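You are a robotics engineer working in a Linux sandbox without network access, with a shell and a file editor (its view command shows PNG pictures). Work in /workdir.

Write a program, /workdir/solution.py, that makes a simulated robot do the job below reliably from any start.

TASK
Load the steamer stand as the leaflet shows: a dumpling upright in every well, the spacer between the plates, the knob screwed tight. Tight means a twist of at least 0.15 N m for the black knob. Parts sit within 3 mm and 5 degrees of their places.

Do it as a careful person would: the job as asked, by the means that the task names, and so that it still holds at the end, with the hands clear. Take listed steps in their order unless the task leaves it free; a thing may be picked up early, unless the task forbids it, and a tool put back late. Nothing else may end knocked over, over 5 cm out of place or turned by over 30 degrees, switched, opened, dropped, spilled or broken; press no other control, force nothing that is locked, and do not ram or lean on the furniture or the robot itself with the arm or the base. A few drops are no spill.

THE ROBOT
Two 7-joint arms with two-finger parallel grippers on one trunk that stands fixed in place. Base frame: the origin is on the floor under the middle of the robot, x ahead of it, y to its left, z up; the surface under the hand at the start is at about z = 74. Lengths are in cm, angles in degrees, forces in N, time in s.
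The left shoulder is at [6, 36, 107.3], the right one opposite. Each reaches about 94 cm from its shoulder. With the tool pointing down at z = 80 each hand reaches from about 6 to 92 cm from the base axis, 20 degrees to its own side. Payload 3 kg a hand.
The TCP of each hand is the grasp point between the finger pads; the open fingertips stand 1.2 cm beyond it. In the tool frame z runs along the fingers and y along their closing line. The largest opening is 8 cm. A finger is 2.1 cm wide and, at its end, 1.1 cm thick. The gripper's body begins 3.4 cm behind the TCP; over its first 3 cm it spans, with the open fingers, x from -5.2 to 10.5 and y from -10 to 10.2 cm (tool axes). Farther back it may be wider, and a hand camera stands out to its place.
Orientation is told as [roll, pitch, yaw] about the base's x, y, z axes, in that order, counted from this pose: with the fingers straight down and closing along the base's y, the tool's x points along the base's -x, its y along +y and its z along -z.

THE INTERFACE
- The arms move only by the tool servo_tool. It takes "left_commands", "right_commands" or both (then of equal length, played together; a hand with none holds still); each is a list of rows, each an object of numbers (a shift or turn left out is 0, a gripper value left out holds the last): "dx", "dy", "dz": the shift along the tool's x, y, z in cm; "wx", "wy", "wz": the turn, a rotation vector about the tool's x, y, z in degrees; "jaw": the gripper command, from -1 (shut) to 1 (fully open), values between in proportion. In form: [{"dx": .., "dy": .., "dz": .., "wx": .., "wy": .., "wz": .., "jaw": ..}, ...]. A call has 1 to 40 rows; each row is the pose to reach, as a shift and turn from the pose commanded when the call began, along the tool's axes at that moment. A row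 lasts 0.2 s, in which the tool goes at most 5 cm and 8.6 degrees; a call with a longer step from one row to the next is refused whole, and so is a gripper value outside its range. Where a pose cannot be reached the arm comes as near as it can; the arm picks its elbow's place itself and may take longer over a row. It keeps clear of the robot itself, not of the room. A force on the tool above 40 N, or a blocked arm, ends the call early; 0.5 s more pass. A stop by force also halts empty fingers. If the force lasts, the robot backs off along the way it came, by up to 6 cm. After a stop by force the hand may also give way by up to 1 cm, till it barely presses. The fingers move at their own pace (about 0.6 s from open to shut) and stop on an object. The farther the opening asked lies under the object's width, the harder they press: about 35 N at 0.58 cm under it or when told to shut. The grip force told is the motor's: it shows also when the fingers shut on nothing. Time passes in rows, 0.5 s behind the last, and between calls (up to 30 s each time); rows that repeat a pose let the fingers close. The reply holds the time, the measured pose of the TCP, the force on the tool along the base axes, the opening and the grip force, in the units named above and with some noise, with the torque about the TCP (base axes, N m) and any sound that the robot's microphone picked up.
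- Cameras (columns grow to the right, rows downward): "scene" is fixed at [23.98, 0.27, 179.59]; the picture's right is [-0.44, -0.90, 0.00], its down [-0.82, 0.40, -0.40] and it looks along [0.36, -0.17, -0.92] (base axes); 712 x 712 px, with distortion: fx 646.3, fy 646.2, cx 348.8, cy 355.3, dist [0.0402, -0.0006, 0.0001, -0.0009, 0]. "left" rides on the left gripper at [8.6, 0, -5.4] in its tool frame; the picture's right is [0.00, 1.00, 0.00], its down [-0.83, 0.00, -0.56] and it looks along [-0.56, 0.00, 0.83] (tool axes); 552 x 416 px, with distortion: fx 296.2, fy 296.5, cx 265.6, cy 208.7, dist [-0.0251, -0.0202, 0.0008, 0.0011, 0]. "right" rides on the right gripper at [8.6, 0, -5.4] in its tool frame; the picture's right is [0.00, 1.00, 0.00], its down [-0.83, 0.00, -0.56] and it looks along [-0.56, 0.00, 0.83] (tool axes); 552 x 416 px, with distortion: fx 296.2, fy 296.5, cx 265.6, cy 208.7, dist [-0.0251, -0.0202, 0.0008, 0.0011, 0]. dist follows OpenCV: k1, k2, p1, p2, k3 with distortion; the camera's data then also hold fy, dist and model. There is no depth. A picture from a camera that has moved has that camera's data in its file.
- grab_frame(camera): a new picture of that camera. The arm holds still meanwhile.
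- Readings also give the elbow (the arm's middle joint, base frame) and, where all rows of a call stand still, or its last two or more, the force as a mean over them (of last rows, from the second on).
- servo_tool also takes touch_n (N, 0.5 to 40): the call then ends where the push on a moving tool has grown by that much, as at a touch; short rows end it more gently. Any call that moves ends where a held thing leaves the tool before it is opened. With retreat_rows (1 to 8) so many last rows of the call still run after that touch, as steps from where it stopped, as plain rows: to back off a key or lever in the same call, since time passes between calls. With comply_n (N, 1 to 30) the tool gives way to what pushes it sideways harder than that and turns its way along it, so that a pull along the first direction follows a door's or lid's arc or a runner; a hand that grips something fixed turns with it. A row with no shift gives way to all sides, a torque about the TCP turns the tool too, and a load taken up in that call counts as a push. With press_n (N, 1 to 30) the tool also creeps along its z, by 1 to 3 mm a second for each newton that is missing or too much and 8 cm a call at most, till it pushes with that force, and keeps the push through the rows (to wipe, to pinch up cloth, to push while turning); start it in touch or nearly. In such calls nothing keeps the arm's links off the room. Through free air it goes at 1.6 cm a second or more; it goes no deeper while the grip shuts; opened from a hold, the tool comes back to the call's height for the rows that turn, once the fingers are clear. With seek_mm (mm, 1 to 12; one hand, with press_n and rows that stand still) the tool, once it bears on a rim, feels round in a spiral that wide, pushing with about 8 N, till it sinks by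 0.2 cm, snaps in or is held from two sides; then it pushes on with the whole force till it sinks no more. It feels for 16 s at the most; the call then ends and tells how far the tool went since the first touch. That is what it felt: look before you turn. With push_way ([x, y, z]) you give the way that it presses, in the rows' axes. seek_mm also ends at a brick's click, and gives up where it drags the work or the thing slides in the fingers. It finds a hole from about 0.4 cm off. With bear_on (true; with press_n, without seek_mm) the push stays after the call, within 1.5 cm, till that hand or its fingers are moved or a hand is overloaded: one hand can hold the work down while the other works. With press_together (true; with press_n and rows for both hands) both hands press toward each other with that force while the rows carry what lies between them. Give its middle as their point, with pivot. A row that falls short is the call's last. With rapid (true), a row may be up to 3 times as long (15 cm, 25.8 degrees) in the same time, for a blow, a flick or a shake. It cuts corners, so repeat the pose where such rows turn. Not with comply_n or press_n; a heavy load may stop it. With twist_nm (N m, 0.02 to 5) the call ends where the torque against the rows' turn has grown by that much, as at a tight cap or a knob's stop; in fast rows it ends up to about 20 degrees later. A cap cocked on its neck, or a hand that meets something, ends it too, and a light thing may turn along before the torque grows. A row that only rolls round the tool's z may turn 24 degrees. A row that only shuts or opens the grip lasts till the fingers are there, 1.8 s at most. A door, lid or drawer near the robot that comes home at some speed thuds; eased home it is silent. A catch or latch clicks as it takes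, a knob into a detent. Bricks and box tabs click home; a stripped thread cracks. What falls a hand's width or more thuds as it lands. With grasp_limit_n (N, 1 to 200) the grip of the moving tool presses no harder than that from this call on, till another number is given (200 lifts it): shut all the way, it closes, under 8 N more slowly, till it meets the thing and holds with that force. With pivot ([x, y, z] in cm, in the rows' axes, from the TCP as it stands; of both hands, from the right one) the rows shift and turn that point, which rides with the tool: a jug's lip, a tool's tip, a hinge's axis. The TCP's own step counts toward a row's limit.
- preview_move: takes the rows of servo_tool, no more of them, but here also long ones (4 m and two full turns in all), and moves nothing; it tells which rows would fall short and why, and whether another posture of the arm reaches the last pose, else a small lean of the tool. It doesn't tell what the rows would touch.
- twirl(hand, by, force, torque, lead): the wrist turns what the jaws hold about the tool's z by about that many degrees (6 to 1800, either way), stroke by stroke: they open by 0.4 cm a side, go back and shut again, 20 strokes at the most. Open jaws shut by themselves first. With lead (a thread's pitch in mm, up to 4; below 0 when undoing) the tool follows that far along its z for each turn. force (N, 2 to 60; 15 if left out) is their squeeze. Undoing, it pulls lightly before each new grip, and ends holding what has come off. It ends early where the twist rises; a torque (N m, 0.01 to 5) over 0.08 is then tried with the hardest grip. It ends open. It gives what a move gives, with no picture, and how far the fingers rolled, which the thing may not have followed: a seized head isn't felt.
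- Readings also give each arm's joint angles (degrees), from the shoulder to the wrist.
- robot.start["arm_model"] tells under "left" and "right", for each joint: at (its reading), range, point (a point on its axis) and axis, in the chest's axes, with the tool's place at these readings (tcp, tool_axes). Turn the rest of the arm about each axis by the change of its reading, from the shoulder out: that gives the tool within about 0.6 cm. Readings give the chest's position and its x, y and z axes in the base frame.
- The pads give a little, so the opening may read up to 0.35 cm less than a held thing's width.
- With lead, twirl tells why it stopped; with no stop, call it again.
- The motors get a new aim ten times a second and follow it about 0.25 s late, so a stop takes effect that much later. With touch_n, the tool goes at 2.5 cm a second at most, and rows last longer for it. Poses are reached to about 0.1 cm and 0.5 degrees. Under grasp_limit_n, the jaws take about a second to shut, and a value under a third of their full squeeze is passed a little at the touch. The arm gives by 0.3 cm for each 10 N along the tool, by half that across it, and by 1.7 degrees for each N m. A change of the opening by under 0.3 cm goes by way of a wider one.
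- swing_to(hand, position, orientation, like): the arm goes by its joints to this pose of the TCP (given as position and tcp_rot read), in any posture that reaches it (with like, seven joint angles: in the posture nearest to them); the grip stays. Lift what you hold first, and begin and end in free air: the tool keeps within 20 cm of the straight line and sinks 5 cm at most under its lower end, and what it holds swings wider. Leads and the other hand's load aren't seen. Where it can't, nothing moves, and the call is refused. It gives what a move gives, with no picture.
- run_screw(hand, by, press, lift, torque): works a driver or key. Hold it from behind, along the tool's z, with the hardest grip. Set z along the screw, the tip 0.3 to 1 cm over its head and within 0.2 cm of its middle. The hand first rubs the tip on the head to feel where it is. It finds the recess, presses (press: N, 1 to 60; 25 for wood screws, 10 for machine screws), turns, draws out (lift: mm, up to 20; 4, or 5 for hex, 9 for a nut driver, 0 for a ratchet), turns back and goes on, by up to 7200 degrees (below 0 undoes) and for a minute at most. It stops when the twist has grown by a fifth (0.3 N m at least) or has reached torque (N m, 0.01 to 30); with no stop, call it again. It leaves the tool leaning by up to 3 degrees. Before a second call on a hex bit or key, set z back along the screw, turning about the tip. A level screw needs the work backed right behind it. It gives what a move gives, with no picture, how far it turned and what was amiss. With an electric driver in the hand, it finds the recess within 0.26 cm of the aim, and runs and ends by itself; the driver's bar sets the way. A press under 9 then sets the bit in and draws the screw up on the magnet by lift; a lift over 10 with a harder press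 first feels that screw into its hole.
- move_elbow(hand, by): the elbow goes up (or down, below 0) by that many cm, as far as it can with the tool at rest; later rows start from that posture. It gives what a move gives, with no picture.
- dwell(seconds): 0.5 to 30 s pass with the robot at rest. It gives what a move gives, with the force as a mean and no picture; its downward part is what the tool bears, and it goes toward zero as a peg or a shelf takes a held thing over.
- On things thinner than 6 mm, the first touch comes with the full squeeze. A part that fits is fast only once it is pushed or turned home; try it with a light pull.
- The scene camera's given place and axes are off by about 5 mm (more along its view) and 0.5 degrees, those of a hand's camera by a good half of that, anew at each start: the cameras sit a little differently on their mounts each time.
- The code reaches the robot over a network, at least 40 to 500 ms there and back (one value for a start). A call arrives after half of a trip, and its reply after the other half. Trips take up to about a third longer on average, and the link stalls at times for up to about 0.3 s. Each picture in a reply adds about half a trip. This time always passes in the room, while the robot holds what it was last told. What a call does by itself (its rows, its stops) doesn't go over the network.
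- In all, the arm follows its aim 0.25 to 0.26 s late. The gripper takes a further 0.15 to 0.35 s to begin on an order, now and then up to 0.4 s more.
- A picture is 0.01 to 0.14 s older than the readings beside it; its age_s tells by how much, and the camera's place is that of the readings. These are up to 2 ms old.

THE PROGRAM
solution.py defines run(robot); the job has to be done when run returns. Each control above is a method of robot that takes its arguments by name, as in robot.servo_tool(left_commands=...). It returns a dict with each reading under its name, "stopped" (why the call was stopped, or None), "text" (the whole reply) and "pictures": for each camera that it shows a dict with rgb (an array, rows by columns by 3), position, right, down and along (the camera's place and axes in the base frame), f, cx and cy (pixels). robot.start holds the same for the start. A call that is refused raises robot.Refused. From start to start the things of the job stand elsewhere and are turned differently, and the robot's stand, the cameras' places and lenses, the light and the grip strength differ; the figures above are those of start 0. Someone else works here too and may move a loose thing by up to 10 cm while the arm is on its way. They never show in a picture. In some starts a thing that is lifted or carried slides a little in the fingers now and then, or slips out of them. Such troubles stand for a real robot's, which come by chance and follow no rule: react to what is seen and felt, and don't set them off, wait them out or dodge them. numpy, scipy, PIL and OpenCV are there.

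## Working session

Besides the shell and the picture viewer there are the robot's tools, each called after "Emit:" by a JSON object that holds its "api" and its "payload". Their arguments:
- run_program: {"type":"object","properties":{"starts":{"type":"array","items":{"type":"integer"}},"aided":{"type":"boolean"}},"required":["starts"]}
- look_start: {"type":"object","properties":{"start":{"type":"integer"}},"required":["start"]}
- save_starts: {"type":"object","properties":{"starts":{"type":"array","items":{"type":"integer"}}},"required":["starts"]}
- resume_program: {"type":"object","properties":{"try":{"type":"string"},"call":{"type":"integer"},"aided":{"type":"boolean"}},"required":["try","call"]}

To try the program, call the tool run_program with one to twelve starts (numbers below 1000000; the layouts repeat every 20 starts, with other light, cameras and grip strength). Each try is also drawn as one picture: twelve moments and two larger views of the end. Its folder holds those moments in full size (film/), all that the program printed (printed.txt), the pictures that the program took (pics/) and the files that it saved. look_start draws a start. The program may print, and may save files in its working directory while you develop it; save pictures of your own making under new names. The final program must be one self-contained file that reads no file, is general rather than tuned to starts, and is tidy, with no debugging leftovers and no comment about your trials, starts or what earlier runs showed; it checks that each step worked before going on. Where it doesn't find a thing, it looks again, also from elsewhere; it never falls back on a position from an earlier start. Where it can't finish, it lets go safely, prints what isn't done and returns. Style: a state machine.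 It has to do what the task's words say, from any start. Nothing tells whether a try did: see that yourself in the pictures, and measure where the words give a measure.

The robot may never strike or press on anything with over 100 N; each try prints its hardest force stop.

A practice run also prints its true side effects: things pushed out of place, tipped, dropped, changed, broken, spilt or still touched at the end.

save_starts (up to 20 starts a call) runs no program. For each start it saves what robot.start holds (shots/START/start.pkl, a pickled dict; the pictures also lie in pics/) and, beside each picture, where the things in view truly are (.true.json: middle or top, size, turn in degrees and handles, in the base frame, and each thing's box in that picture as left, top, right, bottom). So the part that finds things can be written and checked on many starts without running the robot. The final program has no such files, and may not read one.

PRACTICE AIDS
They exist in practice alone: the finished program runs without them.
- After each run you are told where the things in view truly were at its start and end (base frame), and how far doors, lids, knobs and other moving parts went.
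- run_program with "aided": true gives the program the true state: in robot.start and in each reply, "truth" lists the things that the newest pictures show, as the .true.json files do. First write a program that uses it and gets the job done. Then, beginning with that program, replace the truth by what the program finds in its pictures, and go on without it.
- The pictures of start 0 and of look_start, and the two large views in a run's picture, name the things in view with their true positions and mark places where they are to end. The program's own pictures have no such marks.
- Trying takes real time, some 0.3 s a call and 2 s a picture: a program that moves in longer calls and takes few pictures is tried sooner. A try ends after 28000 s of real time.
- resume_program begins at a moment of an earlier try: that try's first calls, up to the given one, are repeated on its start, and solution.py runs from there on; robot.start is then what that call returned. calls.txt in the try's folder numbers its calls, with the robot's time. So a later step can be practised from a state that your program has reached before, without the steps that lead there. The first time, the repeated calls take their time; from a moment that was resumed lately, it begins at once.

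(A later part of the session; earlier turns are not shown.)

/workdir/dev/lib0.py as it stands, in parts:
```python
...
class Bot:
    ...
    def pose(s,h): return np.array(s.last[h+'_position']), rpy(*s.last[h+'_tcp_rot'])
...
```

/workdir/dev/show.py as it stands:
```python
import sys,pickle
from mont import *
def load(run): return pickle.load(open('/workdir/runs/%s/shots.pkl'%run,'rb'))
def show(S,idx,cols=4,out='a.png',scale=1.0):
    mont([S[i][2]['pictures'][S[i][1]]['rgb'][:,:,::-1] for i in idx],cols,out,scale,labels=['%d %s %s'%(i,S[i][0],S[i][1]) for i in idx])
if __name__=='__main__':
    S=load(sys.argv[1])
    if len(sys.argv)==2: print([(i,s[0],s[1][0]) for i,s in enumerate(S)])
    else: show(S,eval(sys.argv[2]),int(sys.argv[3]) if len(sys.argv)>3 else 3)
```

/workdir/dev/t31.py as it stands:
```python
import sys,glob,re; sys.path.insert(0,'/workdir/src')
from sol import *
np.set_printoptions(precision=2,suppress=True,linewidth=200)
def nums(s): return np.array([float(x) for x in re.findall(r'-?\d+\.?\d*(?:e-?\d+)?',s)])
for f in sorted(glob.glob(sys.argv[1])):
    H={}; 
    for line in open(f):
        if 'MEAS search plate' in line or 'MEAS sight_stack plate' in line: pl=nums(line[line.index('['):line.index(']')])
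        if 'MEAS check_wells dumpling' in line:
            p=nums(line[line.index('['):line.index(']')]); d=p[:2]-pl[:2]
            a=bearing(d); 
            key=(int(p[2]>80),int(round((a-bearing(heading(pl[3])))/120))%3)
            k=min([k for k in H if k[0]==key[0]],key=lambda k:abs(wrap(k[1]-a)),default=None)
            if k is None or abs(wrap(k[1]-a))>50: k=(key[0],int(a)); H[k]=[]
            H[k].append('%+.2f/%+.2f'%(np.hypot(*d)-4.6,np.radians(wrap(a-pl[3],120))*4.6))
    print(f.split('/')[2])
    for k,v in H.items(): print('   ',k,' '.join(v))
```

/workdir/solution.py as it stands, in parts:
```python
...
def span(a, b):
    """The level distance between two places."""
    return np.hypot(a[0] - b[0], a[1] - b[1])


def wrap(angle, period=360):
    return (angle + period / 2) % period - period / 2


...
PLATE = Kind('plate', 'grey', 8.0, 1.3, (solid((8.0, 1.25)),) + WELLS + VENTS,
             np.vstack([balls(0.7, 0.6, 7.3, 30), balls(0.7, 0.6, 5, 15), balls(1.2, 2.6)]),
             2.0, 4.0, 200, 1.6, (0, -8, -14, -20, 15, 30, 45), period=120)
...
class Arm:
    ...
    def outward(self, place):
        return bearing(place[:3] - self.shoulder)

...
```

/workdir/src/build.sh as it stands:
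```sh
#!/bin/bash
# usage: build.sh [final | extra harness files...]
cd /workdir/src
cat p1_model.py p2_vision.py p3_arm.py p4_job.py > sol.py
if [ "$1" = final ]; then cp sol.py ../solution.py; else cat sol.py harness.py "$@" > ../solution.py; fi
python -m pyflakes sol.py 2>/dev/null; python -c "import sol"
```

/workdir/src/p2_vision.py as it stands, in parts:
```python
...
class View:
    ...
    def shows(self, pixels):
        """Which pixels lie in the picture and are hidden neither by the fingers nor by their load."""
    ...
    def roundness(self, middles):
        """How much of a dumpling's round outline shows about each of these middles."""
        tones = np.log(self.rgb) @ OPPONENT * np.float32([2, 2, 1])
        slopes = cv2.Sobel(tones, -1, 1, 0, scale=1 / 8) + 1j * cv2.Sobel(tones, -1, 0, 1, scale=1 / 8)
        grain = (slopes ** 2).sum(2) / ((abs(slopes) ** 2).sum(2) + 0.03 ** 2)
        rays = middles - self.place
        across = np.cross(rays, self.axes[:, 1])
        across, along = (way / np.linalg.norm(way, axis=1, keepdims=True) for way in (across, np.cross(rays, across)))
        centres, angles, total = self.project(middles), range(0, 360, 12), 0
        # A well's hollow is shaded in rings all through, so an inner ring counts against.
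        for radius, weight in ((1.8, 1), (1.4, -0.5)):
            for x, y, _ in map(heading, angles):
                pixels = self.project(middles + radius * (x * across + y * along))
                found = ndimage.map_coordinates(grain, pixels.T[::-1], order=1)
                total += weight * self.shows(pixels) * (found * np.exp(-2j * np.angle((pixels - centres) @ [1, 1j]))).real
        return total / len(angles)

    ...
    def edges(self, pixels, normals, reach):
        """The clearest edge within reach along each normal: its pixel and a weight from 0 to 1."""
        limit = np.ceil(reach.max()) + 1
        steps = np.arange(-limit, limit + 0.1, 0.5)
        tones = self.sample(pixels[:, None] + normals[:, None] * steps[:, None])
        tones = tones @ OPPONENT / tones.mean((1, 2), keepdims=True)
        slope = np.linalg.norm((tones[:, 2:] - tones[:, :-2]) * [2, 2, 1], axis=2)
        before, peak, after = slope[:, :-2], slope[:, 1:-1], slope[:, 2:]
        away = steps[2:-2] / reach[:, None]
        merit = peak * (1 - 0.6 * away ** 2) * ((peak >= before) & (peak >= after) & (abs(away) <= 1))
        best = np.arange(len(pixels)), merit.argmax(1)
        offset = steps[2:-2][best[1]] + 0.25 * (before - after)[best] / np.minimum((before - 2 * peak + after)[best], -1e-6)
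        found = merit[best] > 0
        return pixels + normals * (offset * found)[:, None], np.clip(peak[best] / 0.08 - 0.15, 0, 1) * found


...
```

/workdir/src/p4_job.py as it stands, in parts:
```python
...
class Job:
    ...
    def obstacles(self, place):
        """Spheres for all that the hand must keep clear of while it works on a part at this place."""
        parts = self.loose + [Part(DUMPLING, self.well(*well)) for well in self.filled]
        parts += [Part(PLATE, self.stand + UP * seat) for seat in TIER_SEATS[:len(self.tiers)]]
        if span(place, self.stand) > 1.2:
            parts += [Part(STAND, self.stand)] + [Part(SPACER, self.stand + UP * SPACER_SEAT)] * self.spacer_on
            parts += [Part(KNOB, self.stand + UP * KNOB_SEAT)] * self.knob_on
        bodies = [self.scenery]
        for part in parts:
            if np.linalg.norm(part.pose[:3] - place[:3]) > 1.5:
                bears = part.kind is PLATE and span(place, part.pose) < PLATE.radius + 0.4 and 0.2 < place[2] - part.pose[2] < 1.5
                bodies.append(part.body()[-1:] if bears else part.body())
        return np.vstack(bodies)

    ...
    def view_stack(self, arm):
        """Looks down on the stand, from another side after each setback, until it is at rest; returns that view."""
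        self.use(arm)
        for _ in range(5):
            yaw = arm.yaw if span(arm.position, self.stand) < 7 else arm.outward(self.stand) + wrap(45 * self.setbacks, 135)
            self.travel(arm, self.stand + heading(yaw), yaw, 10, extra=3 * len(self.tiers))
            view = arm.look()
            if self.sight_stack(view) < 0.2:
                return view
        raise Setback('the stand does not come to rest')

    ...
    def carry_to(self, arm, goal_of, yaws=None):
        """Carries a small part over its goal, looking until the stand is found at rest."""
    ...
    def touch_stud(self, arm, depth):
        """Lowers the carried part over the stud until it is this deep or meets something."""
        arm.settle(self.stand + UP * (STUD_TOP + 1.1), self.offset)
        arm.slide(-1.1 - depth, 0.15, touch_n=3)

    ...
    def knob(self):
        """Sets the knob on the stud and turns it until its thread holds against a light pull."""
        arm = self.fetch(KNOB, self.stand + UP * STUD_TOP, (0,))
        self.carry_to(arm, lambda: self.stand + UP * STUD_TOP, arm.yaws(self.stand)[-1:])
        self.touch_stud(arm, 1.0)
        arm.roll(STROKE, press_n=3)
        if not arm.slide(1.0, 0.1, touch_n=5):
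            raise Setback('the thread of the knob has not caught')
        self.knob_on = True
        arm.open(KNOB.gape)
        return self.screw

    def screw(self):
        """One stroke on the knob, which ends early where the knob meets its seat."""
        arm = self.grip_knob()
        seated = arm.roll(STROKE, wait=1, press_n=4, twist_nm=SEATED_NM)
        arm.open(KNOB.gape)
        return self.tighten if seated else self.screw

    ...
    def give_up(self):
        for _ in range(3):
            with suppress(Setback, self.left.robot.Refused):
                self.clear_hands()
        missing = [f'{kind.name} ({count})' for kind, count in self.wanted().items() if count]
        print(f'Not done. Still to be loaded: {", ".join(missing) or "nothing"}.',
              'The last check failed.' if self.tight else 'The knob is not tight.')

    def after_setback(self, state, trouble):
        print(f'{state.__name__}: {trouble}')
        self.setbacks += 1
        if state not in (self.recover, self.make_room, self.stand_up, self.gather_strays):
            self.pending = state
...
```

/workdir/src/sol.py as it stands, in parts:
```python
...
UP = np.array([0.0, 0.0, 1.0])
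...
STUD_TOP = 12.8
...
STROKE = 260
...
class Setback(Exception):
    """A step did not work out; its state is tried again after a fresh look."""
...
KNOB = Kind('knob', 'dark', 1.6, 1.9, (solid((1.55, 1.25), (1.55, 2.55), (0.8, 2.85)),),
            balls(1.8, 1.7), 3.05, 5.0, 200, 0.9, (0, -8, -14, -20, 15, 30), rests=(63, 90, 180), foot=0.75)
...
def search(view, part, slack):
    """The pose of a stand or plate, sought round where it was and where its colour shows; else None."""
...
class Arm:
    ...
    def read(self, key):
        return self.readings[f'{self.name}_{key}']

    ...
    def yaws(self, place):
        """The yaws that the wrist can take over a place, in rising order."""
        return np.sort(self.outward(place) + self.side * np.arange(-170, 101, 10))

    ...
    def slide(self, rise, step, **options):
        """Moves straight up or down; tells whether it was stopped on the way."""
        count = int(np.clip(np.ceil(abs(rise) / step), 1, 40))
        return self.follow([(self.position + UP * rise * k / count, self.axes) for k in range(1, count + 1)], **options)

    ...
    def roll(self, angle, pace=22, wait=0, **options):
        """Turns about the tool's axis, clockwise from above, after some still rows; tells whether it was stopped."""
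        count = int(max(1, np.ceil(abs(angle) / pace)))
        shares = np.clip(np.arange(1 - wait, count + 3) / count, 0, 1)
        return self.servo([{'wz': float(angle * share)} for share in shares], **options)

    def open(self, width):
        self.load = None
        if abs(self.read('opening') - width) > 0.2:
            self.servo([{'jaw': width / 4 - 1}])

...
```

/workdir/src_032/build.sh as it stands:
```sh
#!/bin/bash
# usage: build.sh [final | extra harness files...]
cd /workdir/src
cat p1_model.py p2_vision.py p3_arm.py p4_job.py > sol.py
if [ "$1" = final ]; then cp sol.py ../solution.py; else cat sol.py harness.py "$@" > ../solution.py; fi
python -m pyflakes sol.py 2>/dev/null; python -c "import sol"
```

```bash
cd /workdir/dev; python t31.py "../runs/034_*/log.txt" | tail -20; python t33.py "../runs/034_*" | tail -30; cat t33.py | head -30
```

```text
    (0, 91) -0.08/+0.04 -0.11/+0.15 +0.07/+0.05 +0.06/+0.01
    (0, -149) -0.00/-0.09 -0.05/-0.06 -0.06/-0.03
    (0, -30) -0.03/-0.07
    (1, 149) +0.16/+0.02 +0.12/+0.00 +0.11/-0.06 +0.08/-0.04
    (1, -90) -0.06/-0.05 -0.09/+0.02 -0.09/-0.00
    (1, 28) +0.01/-0.07 -0.03/-0.06
034_start59
    (0, 98) -0.01/+0.04 -0.05/+0.12 -0.05/+0.07
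    (0, -140) -0.01/+0.05 -0.06/+0.10
    (0, -20) -0.00/+0.10
    (1, 158) +0.12/+0.04 +0.08/+0.07 +0.04/-0.00 +0.04/-0.00
    (1, -82) +0.06/-0.13 +0.05/-0.03 +0.05/-0.05
    (1, 40) -0.04/+0.11 -0.07/+0.10
034_start64
    (0, 88) +0.10/-0.06 +0.09/-0.05 +0.07/-0.04
    (0, -150) +0.21/-0.02 +0.02/-0.03 +0.10/+0.04
    (0, -31) +0.07/-0.11
    (1, 150) +0.03/+0.04 -0.03/+0.03 -0.05/-0.01 -0.13/+0.04
    (1, -90) +0.00/-0.02 +0.01/+0.04 +0.05/+0.06
    (1, 29) +0.13/-0.02 +0.11/-0.08
   (1, 1) t611 +0.14/-0.05(1) t671 +0.09/-0.08(0) t753 +0.06/-0.08(0) t857 +0.11/-0.12(0)  last 0.15
   (1, 2) t650 -0.01/-0.02(1) t702 -0.09/+0.05(0) t780 -0.02/-0.02(0) t865 -0.08/-0.04(0)  last 0.10
034_start57
   (0, 0) t431 -0.01/-0.05(0) t549 -0.07/-0.07(0) t668 -0.03/-0.02(0) t834 -0.08/-0.02(0)  last 0.06
   (0, 1) t493 -0.07/+0.04(0) t590 -0.07/+0.04(0) t696 -0.07/+0.04(0) t852 -0.01/+0.02(0)  last 0.05
   (0, 2) t386 +0.15/+0.08(0) t520 +0.16/+0.08(0) t650 +0.10/+0.08(0) t826 +0.10/+0.04(0)  last 0.11
   (1, 0) t720 +0.06/+0.16(0) t772 +0.00/+0.11(0) t844 -0.00/+0.14(0) t912 -0.03/+0.13(0)  last 0.12
   (1, 1) t641 +0.05/+0.03(0) t704 -0.01/+0.01(0) t790 -0.04/-0.04(0) t895 -0.02/-0.02(0)  last 0.02
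   (1, 2) t683 +0.00/-0.02(0) t735 +0.00/-0.02(0) t818 -0.02/-0.01(0) t904 +0.01/-0.01(0)  last 0.05
034_start58
   (0, 0) t291 +0.01/+0.11(0) t434 +0.10/+0.10(0) t590 +0.02/-0.02(0) t775 +0.03/+0.03(0)  last 0.08
   (0, 1) t333 -0.04/-0.08(0) t464 -0.12/-0.05(0) t615 -0.11/-0.06(0) t788 -0.06/-0.04(0)  last 0.10
   (0, 2) t447 -0.07/-0.04(0) t558 -0.04/-0.12(0) t666 -0.03/-0.15(0) t819 -0.05/-0.10(0)  last 0.16
   (1, 0) t658 +0.00/+0.00(0) t710 +0.00/+0.02(0) t787 -0.08/+0.00(0) t867 -0.06/-0.01(0)  last 0.10
   (1, 1) t696 -0.03/-0.10(0) t744 +0.01/-0.06(0) t812 -0.03/-0.06(0) t874 -0.07/-0.10(0)  last 0.12
   (1, 2) t619 +0.14/-0.00(1) t679 +0.05/+0.03(0) t761 +0.07/-0.01(0) t859 +0.09/-0.02(0)  last 0.07
034_start59
   (0, 0) t239 -0.01/+0.06(0) t355 -0.03/+0.08(0) t482 -0.01/+0.11(0) t626 -0.03/+0.08(0)  last 0.08
   (0, 1) t276 -0.05/+0.13(0) t385 -0.06/+0.12(0) t500 -0.07/+0.11(0) t638 -0.04/+0.10(0)  last 0.12
   (0, 2) t308 -0.01/+0.13(0) t418 -0.02/+0.17(0) t513 +0.02/+0.19(0) t645 +0.01/+0.10(0)  last 0.10
   (1, 0) t545 -0.13/+0.12(0) t586 -0.09/+0.11(0) t647 -0.07/+0.09(0) t703 -0.09/+0.10(0)  last 0.14
   (1, 1) t483 +0.01/+0.04(1) t531 +0.06/+0.01(0) t601 +0.03/+0.02(0) t689 +0.02/+0.04(0)  last 0.07
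   (1, 2) t513 +0.04/-0.13(0) t557 +0.04/-0.11(0) t624 +0.05/-0.05(0) t696 +0.02/-0.07(0)  last 0.13
034_start64
   (0, 0) t409 +0.05/-0.09(0) t535 -0.02/-0.13(0) t677 -0.02/-0.13(0) t848 +0.01/-0.09(0)  last 0.12
   (0, 1) t308 +0.13/-0.08(0) t466 +0.10/-0.04(0) t629 +0.10/+0.00(0) t829 +0.07/-0.02(0)  last 0.09
   (0, 2) t350 +0.03/-0.02(0) t494 +0.09/-0.05(0) t648 +0.10/-0.06(0) t835 +0.08/-0.01(0)  last 0.06
   (1, 0) t640 +0.00/-0.10(0) t723 +0.00/-0.10(0) t795 +0.04/-0.04(0) t914 +0.06/-0.02(0)  last 0.06
   (1, 1) t689 +0.10/-0.06(0) t747 +0.10/-0.06(0) t819 +0.06/-0.06(0) t922 +0.08/-0.04(0)  last 0.13
   (1, 2) t600 -0.06/+0.02(1) t688 -0.03/+0.10(0) t772 -0.03/+0.09(0) t906 -0.09/+0.07(0)  last 0.12
import sys,glob,re,pickle; sys.path.insert(0,'/workdir/src')
from sol import *
np.set_printoptions(precision=2,suppress=True,linewidth=200,sign=' ',floatmode='fixed')
from show import load
for run in [r.split('/')[-1] for r in sorted(glob.glob(sys.argv[1]))]:
    S=load(run); H={}
    for s in S:
        T=s[2].get('truth') or []
        plates=[t for t in T if t['name'].endswith('plate') and t['centre'][2]>78 and t['centre'][2]<85.2]
        for d in T:
            if not d['name'].endswith('dumpling'): continue
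            for p in plates:
                if abs(d['centre'][2]-p['centre'][2]-0.5)<0.25 and span(d['centre'],p['centre'])<6:
                    v=np.subtract(d['centre'],p['centre']); a=bearing(v)-p['yaw']-90; k=int(round(a/120))%3
                    H.setdefault((int(p['centre'][2]>80),k),[]).append((s[2]['t'],np.hypot(*v[:2])-4.6,np.radians(wrap(a,120))*4.6,d['tilt']))
    print(run)
    for k,v in sorted(H.items()):
        v=np.array(v); n=len(v)
        print('  ',k,' '.join('t%d %+.2f/%+.2f(%d)'%tuple(c.mean(0)) for c in np.array_split(v,min(4,n))),' last %.2f'%np.hypot(*v[-3:,1:3].mean(0)))
```

```bash
cd /workdir/dev; python - <<'E'
import glob,re,numpy as np,collections
D=collections.defaultdict(list)
for f in sorted(glob.glob('../runs/034_*/log.txt')):
    for l in open(f):
        m=re.search(r'MEAS (\w+) (\w+) .*score ([\d.]+) from guess ([\d.]+) ERR \[([^\]]*)\].*tilt (\d+)',l)
        if m:
            e=np.array(m[5].split(),float); D[m[1],m[2],'ok' if np.hypot(*e[:2])<0.6 and int(m[6])<10 else 'off'].append(float(m[3]))
for k,v in sorted(D.items()): print(k,len(v),np.sort(v)[:8],np.sort(v)[-4:])
E
grep -h "knob/touch_stud/slide\|knob/roll\|knob/slide" ../runs/034_*/log.txt | awk '{print $3,$4,$5,$6}' | paste - - - 
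```

```text
('check_top_plate', 'plate', 'ok') 21 [1. 1. 1. 1. 1. 1. 1. 1.] [1. 1. 1. 1.]
('check_wells', 'dumpling', 'ok') 153 [0.63 0.67 0.69 0.7  0.73 0.73 0.75 0.75] [1. 1. 1. 1.]
('grasp', 'dumpling', 'off') 3 [0.28 0.43 0.49] [0.28 0.43 0.49]
('grasp', 'dumpling', 'ok') 132 [0.82 0.83 0.83 0.84 0.84 0.85 0.85 0.89] [1. 1. 1. 1.]
('grasp', 'knob', 'ok') 24 [0.73 0.77 0.79 0.79 0.8  0.8  0.81 0.81] [0.94 0.95 0.97 0.98]
('grasp', 'plate', 'off') 1 [0.12] [0.12]
('grasp', 'plate', 'ok') 42 [0.63 0.63 0.67 0.72 0.72 0.73 0.76 0.76] [1. 1. 1. 1.]
('grasp', 'spacer', 'ok') 22 [0.86 0.94 0.95 0.95 0.97 0.97 0.97 0.97] [0.99 0.99 0.99 1.  ]
('plate_in_hand', 'plate', 'ok') 38 [0.55 0.63 0.75 0.78 0.78 0.8  0.82 0.83] [1. 1. 1. 1.]
('search', 'plate', 'ok') 344 [0.78 0.8  0.8  0.81 0.81 0.82 0.83 0.84] [1. 1. 1. 1.]
('search', 'stand', 'ok') 20 [0.96 0.96 0.96 0.97 0.97 0.97 0.97 0.97] [0.99 0.99 0.99 1.  ]
('sight', 'dumpling', 'ok') 123 [0.97 0.97 1.   1.   1.   1.   1.   1.  ] [1. 1. 1. 1.]
('sight', 'knob', 'off') 1 [0.79] [0.79]
('sight', 'knob', 'ok') 23 [0.89 0.89 0.89 0.89 0.89 0.89 0.89 0.89] [1. 1. 1. 1.]
('sight', 'plate', 'ok') 40 [1. 1. 1. 1. 1. 1. 1. 1.] [1. 1. 1. 1.]
('sight', 'spacer', 'ok') 22 [0.9  0.91 0.91 0.92 0.93 0.93 0.94 0.94] [0.96 0.96 0.98 0.98]
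('sits_on_rod', 'knob', 'ok') 9 [0.8  0.85 0.85 0.86 0.88 0.94 0.94 0.94] [0.94 0.94 0.94 0.94]
('sits_on_rod', 'spacer', 'off') 13 [0.32 0.35 0.35 0.37 0.4  0.4  0.41 0.45] [0.51 0.51 0.53 0.55]
('sits_on_rod', 'spacer', 'ok') 10 [0.85 0.89 0.91 0.94 0.94 0.94 0.94 0.96] [0.94 0.96 0.96 0.96]
('watch_stand', 'plate', 'ok') 18 [0.9  0.91 0.91 0.91 0.91 0.93 0.93 0.93] [0.94 0.94 0.94 0.95]
('watch_stand', 'stand', 'ok') 20 [0.95 0.95 0.97 0.97 0.97 0.97 0.97 1.  ] [1. 1. 1. 1.]
knob/touch_stud/slide [71.69, 3.01, 89.8]	knob/roll [71.77, 3.12, 89.39]	knob/slide [71.66, 3.02, 89.39]
screw/grip_knob/slide [71.73, 3.04, 90.46]	screw/grip_knob/roll [71.71, 2.98, 90.45]	screw/grip_knob/slide [71.83, 3.0, 90.32]
screw/grip_knob/roll [71.82, 3.1, 90.42]	screw/grip_knob/slide [71.92, 3.05, 90.44]	screw/grip_knob/roll [71.94, 2.99, 90.45]
screw/grip_knob/slide [72.0, 2.98, 90.43]	screw/grip_knob/roll [72.04, 3.01, 90.45]	screw/grip_knob/slide [72.03, 2.92, 90.28]
screw/grip_knob/roll [71.98, 2.96, 90.27]	screw/grip_knob/slide [72.07, 2.98, 90.38]	screw/grip_knob/roll [72.14, 2.97, 90.27]
screw/grip_knob/slide [72.23, 2.96, 90.38]	screw/grip_knob/roll [72.2, 2.99, 90.3]	screw/grip_knob/slide [72.29, 2.99, 90.33]
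screw/grip_knob/roll [72.34, 3.13, 90.31]	tighten/grip_knob/slide [72.46, 3.14, 90.51]	tighten/grip_knob/roll [72.48, 3.16, 90.46]
knob/touch_stud/slide [59.49, 2.29, 89.47]	knob/roll [59.45, 2.29, 89.36]	knob/slide [59.5, 2.34, 89.36]
screw/grip_knob/slide [59.44, 2.27, 90.52]	screw/grip_knob/roll [59.52, 2.28, 90.51]	screw/grip_knob/slide [59.49, 2.5, 90.32]
screw/grip_knob/roll [59.59, 2.45, 90.34]	screw/grip_knob/slide [59.3, 2.41, 90.35]	screw/grip_knob/roll [59.4, 2.35, 90.38]
screw/grip_knob/slide [59.59, 2.4, 90.34]	screw/grip_knob/roll [59.49, 2.34, 90.34]	screw/grip_knob/slide [59.53, 2.47, 90.29]
screw/grip_knob/roll [59.55, 2.41, 90.47]	screw/grip_knob/slide [59.51, 2.4, 90.5]	screw/grip_knob/roll [59.47, 2.48, 90.48]
screw/grip_knob/slide [59.63, 2.56, 90.57]	screw/grip_knob/roll [59.66, 2.57, 90.53]	screw/grip_knob/slide [59.71, 2.56, 90.4]
screw/grip_knob/roll [59.74, 2.58, 90.36]	tighten/grip_knob/slide [59.63, 2.48, 90.54]	tighten/grip_knob/roll [59.68, 2.57, 90.55]
knob/touch_stud/slide [55.7, -3.32, 90.06]	knob/roll [55.75, -3.3, 90.0]	knob/slide [55.8, -3.35, 90.79]
knob/touch_stud/slide [55.77, -3.21, 89.9]	knob/roll [55.66, -3.25, 89.53]	knob/slide [55.72, -3.24, 89.53]
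screw/grip_knob/slide [55.73, -3.22, 90.62]	screw/grip_knob/roll [55.75, -3.26, 90.62]	screw/grip_knob/slide [55.77, -3.17, 90.46]
screw/grip_knob/roll [55.78, -3.28, 90.51]	screw/grip_knob/slide [55.83, -3.38, 90.35]	screw/grip_knob/roll [55.8, -3.36, 90.4]
screw/grip_knob/slide [55.86, -3.43, 90.34]	screw/grip_knob/roll [55.92, -3.43, 90.31]	screw/grip_knob/slide [55.84, -3.4, 90.65]
screw/grip_knob/roll [55.87, -3.38, 90.57]	screw/grip_knob/slide [55.91, -3.45, 90.53]	screw/grip_knob/roll [55.92, -3.42, 90.53]
screw/grip_knob/slide [55.97, -3.56, 90.52]	screw/grip_knob/roll [56.01, -3.49, 90.6]	screw/grip_knob/slide [56.14, -3.59, 90.52]
screw/grip_knob/roll [56.12, -3.5, 90.57]	tighten/grip_knob/slide [56.14, -3.54, 90.52]	tighten/grip_knob/roll [56.16, -3.44, 90.59]
knob/touch_stud/slide [55.99, 7.15, 89.58]	knob/roll [55.96, 7.14, 89.5]	knob/slide [56.03, 7.12, 89.49]
screw/grip_knob/slide [56.08, 7.13, 90.52]	screw/grip_knob/roll [56.13, 7.13, 90.51]	screw/grip_knob/slide [56.24, 7.12, 90.4]
screw/grip_knob/roll [56.29, 7.26, 90.42]	screw/grip_knob/slide [56.43, 7.13, 90.46]	screw/grip_knob/roll [56.35, 7.15, 90.48]
screw/grip_knob/slide [56.24, 7.17, 90.55]	screw/grip_knob/roll [56.3, 7.15, 90.61]	screw/grip_knob/slide [56.42, 7.16, 90.38]
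screw/grip_knob/roll [56.32, 7.13, 90.39]	screw/grip_knob/slide [56.4, 7.17, 90.4]	screw/grip_knob/roll [56.38, 7.15, 90.24]
screw/grip_knob/slide [56.39, 7.1, 90.35]	screw/grip_knob/roll [56.41, 7.13, 90.38]	screw/grip_knob/slide [56.5, 7.26, 90.36]
screw/grip_knob/roll [56.49, 7.15, 90.43]	tighten/grip_knob/slide [56.62, 7.11, 90.51]	tighten/grip_knob/roll [56.56, 7.02, 90.52]
knob/touch_stud/slide [60.52, 7.0, 89.78]	knob/roll [60.49, 7.1, 89.43]	knob/slide [60.48, 7.11, 89.43]
screw/grip_knob/slide [60.47, 7.09, 90.54]	screw/grip_knob/roll [60.5, 7.03, 90.51]	screw/grip_knob/slide [60.46, 7.12, 90.39]
screw/grip_knob/roll [60.57, 7.22, 90.48]	screw/grip_knob/slide [60.55, 7.26, 90.31]	screw/grip_knob/roll [60.47, 7.23, 90.33]
screw/grip_knob/slide [60.5, 7.06, 90.4]	screw/grip_knob/roll [60.49, 7.25, 90.43]	screw/grip_knob/slide [60.53, 7.27, 90.42]
screw/grip_knob/roll [60.48, 7.23, 90.35]	screw/grip_knob/slide [60.46, 7.39, 90.4]	screw/grip_knob/roll [60.44, 7.31, 90.35]
screw/grip_knob/slide [60.57, 7.31, 90.56]	screw/grip_knob/roll [60.51, 7.19, 90.51]	screw/grip_knob/slide [60.58, 7.27, 90.37]
screw/grip_knob/roll [60.56, 7.19, 90.32]	tighten/grip_knob/slide [60.6, 7.16, 90.42]	tighten/grip_knob/roll [60.51, 7.26, 90.51]
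knob/touch_stud/slide [65.82, -3.12, 89.5]	knob/roll [65.78, -3.19, 89.41]	knob/slide [65.77, -3.18, 89.41]
screw/grip_knob/slide [65.81, -3.21, 90.47]	screw/grip_knob/roll [65.74, -3.26, 90.52]	screw/grip_knob/slide [65.92, -3.28, 90.31]
screw/grip_knob/roll [65.91, -3.29, 90.34]	screw/grip_knob/slide [65.74, -3.13, 90.47]	screw/grip_knob/roll [65.84, -3.3, 90.44]
screw/grip_knob/slide [65.88, -3.15, 90.39]	screw/grip_knob/roll [65.87, -3.17, 90.37]	screw/grip_knob/slide [65.95, -3.25, 90.36]
screw/grip_knob/roll [65.88, -3.32, 90.37]	screw/grip_knob/slide [65.9, -3.32, 90.26]	screw/grip_knob/roll [65.9, -3.38, 90.34]
screw/grip_knob/slide [65.88, -3.37, 90.34]	screw/grip_knob/roll [65.89, -3.32, 90.35]	screw/grip_knob/slide [65.86, -3.3, 90.31]
screw/grip_knob/roll [65.84, -3.36, 90.35]	tighten/grip_knob/slide [65.97, -3.37, 90.53]	tighten/grip_knob/roll [65.98, -3.34, 90.54]
knob/touch_stud/slide [60.58, -2.66, 89.47]	knob/roll [60.6, -2.66, 89.38]	knob/slide [60.53, -2.56, 89.4]
screw/grip_knob/slide [60.63, -2.59, 90.52]	screw/grip_knob/roll [60.59, -2.7, 90.5]	screw/grip_knob/slide [60.53, -2.54, 90.32]
screw/grip_knob/roll [60.58, -2.53, 90.43]	screw/grip_knob/slide [60.43, -2.63, 90.26]	screw/grip_knob/roll [60.5, -2.57, 90.33]
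screw/grip_knob/slide [60.41, -2.39, 90.3]	screw/grip_knob/roll [60.44, -2.49, 90.32]	screw/grip_knob/slide [60.5, -2.47, 90.35]
screw/grip_knob/roll [60.46, -2.46, 90.35]	screw/grip_knob/slide [60.31, -2.48, 90.32]	screw/grip_knob/roll [60.41, -2.46, 90.31]
screw/grip_knob/slide [60.36, -2.42, 90.34]	screw/grip_knob/roll [60.36, -2.43, 90.4]	screw/grip_knob/slide [60.32, -2.47, 90.4]
screw/grip_knob/roll [60.38, -2.42, 90.35]	tighten/grip_knob/slide [60.45, -2.47, 90.56]	tighten/grip_knob/roll [60.48, -2.54, 90.46]
knob/touch_stud/slide [60.91, 7.5, 89.81]	knob/roll [60.72, 7.41, 89.46]	knob/slide [60.79, 7.44, 89.45]
screw/grip_knob/slide [60.87, 7.43, 90.59]	screw/grip_knob/roll [60.78, 7.39, 90.57]	screw/grip_knob/slide [60.65, 7.38, 90.22]
screw/grip_knob/roll [60.64, 7.33, 90.27]	screw/grip_knob/slide [60.76, 7.33, 90.39]	screw/grip_knob/roll [60.74, 7.36, 90.29]
screw/grip_knob/slide [60.83, 7.37, 90.37]	screw/grip_knob/roll [60.87, 7.34, 90.32]	screw/grip_knob/slide [60.89, 7.33, 90.26]
screw/grip_knob/roll [60.9, 7.26, 90.23]	screw/grip_knob/slide [60.9, 7.35, 90.36]	screw/grip_knob/roll [60.87, 7.36, 90.41]
screw/grip_knob/slide [60.86, 7.38, 90.34]	screw/grip_knob/roll [60.89, 7.36, 90.36]	screw/grip_knob/slide [60.76, 7.37, 90.41]
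screw/grip_knob/roll [60.85, 7.32, 90.4]	tighten/grip_knob/slide [60.93, 7.32, 90.49]	tighten/grip_knob/roll [60.9, 7.33, 90.59]
knob/touch_stud/slide [71.7, 1.9, 89.78]	knob/roll [71.73, 1.84, 89.41]	knob/slide [71.74, 1.9, 89.4]
screw/grip_knob/slide [71.74, 1.85, 90.68]	screw/grip_knob/roll [71.78, 1.81, 90.54]	screw/grip_knob/slide [71.81, 1.86, 90.25]
screw/grip_knob/roll [71.74, 1.82, 90.21]	screw/grip_knob/slide [71.82, 1.65, 90.33]	screw/grip_knob/roll [71.75, 1.62, 90.22]
screw/grip_knob/slide [71.9, 1.66, 90.4]	screw/grip_knob/roll [71.88, 1.64, 90.42]	screw/grip_knob/slide [71.92, 1.61, 90.52]
screw/grip_knob/roll [71.93, 1.51, 90.57]	screw/grip_knob/slide [71.97, 1.58, 90.61]	screw/grip_knob/roll [72.0, 1.57, 90.52]
screw/grip_knob/slide [72.08, 1.34, 90.53]	screw/grip_knob/roll [72.07, 1.42, 90.44]	screw/grip_knob/slide [71.97, 1.35, 90.53]
screw/grip_knob/roll [72.02, 1.34, 90.52]	tighten/grip_knob/slide [71.98, 1.25, 90.49]	tighten/grip_knob/roll [71.95, 1.23, 90.57]
```

```bash
cd /workdir/src; python - <<'E'
p=open('p4_job.py').read()
old=p[p.index("        self.carry_to(arm, lambda: self.stand + UP * STUD_TOP, arm.yaws"):p.index("    def screw(self):")]
new='''        for _ in range(3):
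            self.carry_to(arm, lambda: self.stand + UP * STUD_TOP, arm.yaws(self.stand)[-1:])
            self.touch_stud(arm, 1.0)
            arm.roll(STROKE, press_n=3)
            if arm.slide(1.0, 0.1, touch_n=5):
                self.knob_on = True
                arm.open(KNOB.gape)
                return self.screw
        raise Setback('the thread of the knob has not caught')

'''
p=p.replace(old,new)
open('p4_job.py','w').write(p)
E
./build.sh; awk 'length>120{print FILENAME": "FNR": "length}' p[1-4]*.py; python - <<'E'
import re,ast
s=open('/workdir/src/sol.py').read()
t=ast.parse(s)
names=set()
for n in ast.walk(t):
    if isinstance(n,(ast.FunctionDef,ast.ClassDef)): names.add(n.name)
    if isinstance(n,ast.Name) and n.id.isupper(): names.add(n.id)
    if isinstance(n,ast.Attribute) and isinstance(n.ctx,ast.Store): names.add(n.attr)
    if isinstance(n,ast.alias): names.add(n.asname or n.name)
print([n for n in names if len(re.findall(r'\b'+n+r'\b',s))<2])
E
```

```text
p2_vision.py: 128: 122
p2_vision.py: 161: 124
p4_job.py: 77: 130
p4_job.py: 207: 124
['run']
```

```bash
cd /workdir/src; python - <<'E'
p=open('p2_vision.py').read()
a="""                total += weight * self.shows(pixels) * (found * np.exp(-2j * np.angle((pixels - centres) @ [1, 1j]))).real
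"""
b="""                radial = np.exp(-2j * np.angle((pixels - centres) @ [1, 1j]))
                total += weight * self.shows(pixels) * (found * radial).real
"""
assert a in p; p=p.replace(a,b)
a="""        offset = steps[2:-2][best[1]] + 0.25 * (before - after)[best] / np.minimum((before - 2 * peak + after)[best], -1e-6)
"""
b="""        bend = np.minimum((before - 2 * peak + after)[best], -1e-6)
        offset = steps[2:-2][best[1]] + 0.25 * (before - after)[best] / bend
"""
assert a in p; p=p.replace(a,b)
open('p2_vision.py','w').write(p)
p=open('p4_job.py').read()
a="""                bears = part.kind is PLATE and span(place, part.pose) < PLATE.radius + 0.4 and 0.2 < place[2] - part.pose[2] < 1.5
"""
b="""                # Of a plate that the part stands on, only the hub counts.
                bears = (part.kind is PLATE and span(place, part.pose) < PLATE.radius + 0.4
                         and 0.2 < place[2] - part.pose[2] < 1.5)
"""
assert a in p; p=p.replace(a,b)
a="""            yaw = arm.yaw if span(arm.position, self.stand) < 7 else arm.outward(self.stand) + wrap(45 * self.setbacks, 135)
"""
b="""            over = span(arm.position, self.stand) < 7
            yaw = arm.yaw if over else arm.outward(self.stand) + wrap(45 * self.setbacks, 135)
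"""
assert a in p; p=p.replace(a,b)
open('p4_job.py','w').write(p)
E
./build.sh final; awk 'length>120{print FILENAME": "FNR": "length}' ../solution.py; wc ../solution.py; cp -r /workdir/src /workdir/src_035; grep -n "#" ../solution.py | cut -c1-170
```

```text
 1424  8483 71004 ../solution.py
20:# Heights over the board that the stand is on.
34:LEEWAY = (0.18, 0.26)  # of a dumpling in its well: aimed at, and allowed
38:TIGHT_NM = (0.22, 0.19, 0.17)  # asked for in successive goes; all lie over the leaflet's 0.15
55:# ---------------------------------------------------------------- geometry
102:# ---------------------------------------------------------------- the parts
107:    colour: str      # its class in View.colours
109:    waist: float     # the height at which it is widest
110:    shape: tuple     # convex pieces whose outlines show in a picture
112:    width: float     # between the pads
113:    gape: float      # the opening for taking it
115:    fingertips: float  # the height that the fingers reach down to
116:    tilts: tuple     # of the hand, best first
117:    rests: tuple = ()  # the leans at which it may come to lie after a fall
118:    foot: float = 0    # the radius that it stands on
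120:    period: float = 180  # of the yaws that are alike to the hand
137:    views: list = field(default_factory=list)  # taken on the way down to it
157:ON_PLATE = replace(DUMPLING, gape=5.4, fingertips=1.15, rests=())  # the fingers stay over the wells' rims
164:# The lower plate goes down with the hand leaning, so that the rod passes between palm and camera.
169:# ---------------------------------------------------------------- vision
173:# Log red/green and green/blue ratios, counted from those of the wooden board.
276:        if kind is DUMPLING and len(places):  # glare on the board is as pale, but has no outline
289:        # A well's hollow is shaded in rings all through, so an inner ring counts against.
458:# ---------------------------------------------------------------- the arms
626:# ---------------------------------------------------------------- the job
628:# Ahead of the table's middle, to the hand's own side, and the yaw toward that side.
630:# Yaw from the outward direction, tilt, and the stand's place ahead of and beside the hand.
644:        self.stand = None     # its place on the board
645:        self.tiers = []       # the yaws of the plates on it
646:        self.filled = set()   # (tier, well) of the dumplings in it
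648:        self.goes = 0         # at tightening
650:        self.loose = []       # the parts that are still on the board
651:        self.suspect = None   # a part that may be lying on its side
652:        self.fallen = []      # places of toppled parts that are left until there is more room
653:        self.blocked = None   # the place of a part that the stand keeps the hands from
654:        self.scenery = None   # spheres on the outline of whatever else stands on the table
655:        self.board = None     # its corners
656:        self.mapped = False   # whether these two are from a look that showed every part
657:        self.origin = None    # where the carried part can be put back
658:        self.offset = None    # of the carried part's underside, in the tool frame
659:        self.turn = None      # of the carried part, from the hand's yaw
660:        self.tilt = None      # of the hand when the carried part is upright
662:        self.pending = None   # the state to go on with once all is in order
664:    # ------------------------------------------------------------ what is where
700:                # Of a plate that the part stands on, only the hub counts.
728:    # ------------------------------------------------------------ looking
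860:    # ------------------------------------------------------------ moving
912:        if self.setbacks:  # each new attempt favours another side
943:    # ------------------------------------------------------------ handling
1057:            # From over a well the view is slanting, and less exact than the last one from above.
1177:    # ------------------------------------------------------------ the states
1180:        for arm in self.arms:  # on a level line, since a hand may be just over a sill or a shelf
1384:                # A stray that is wedged in gets free once its neighbour is taken off.
```

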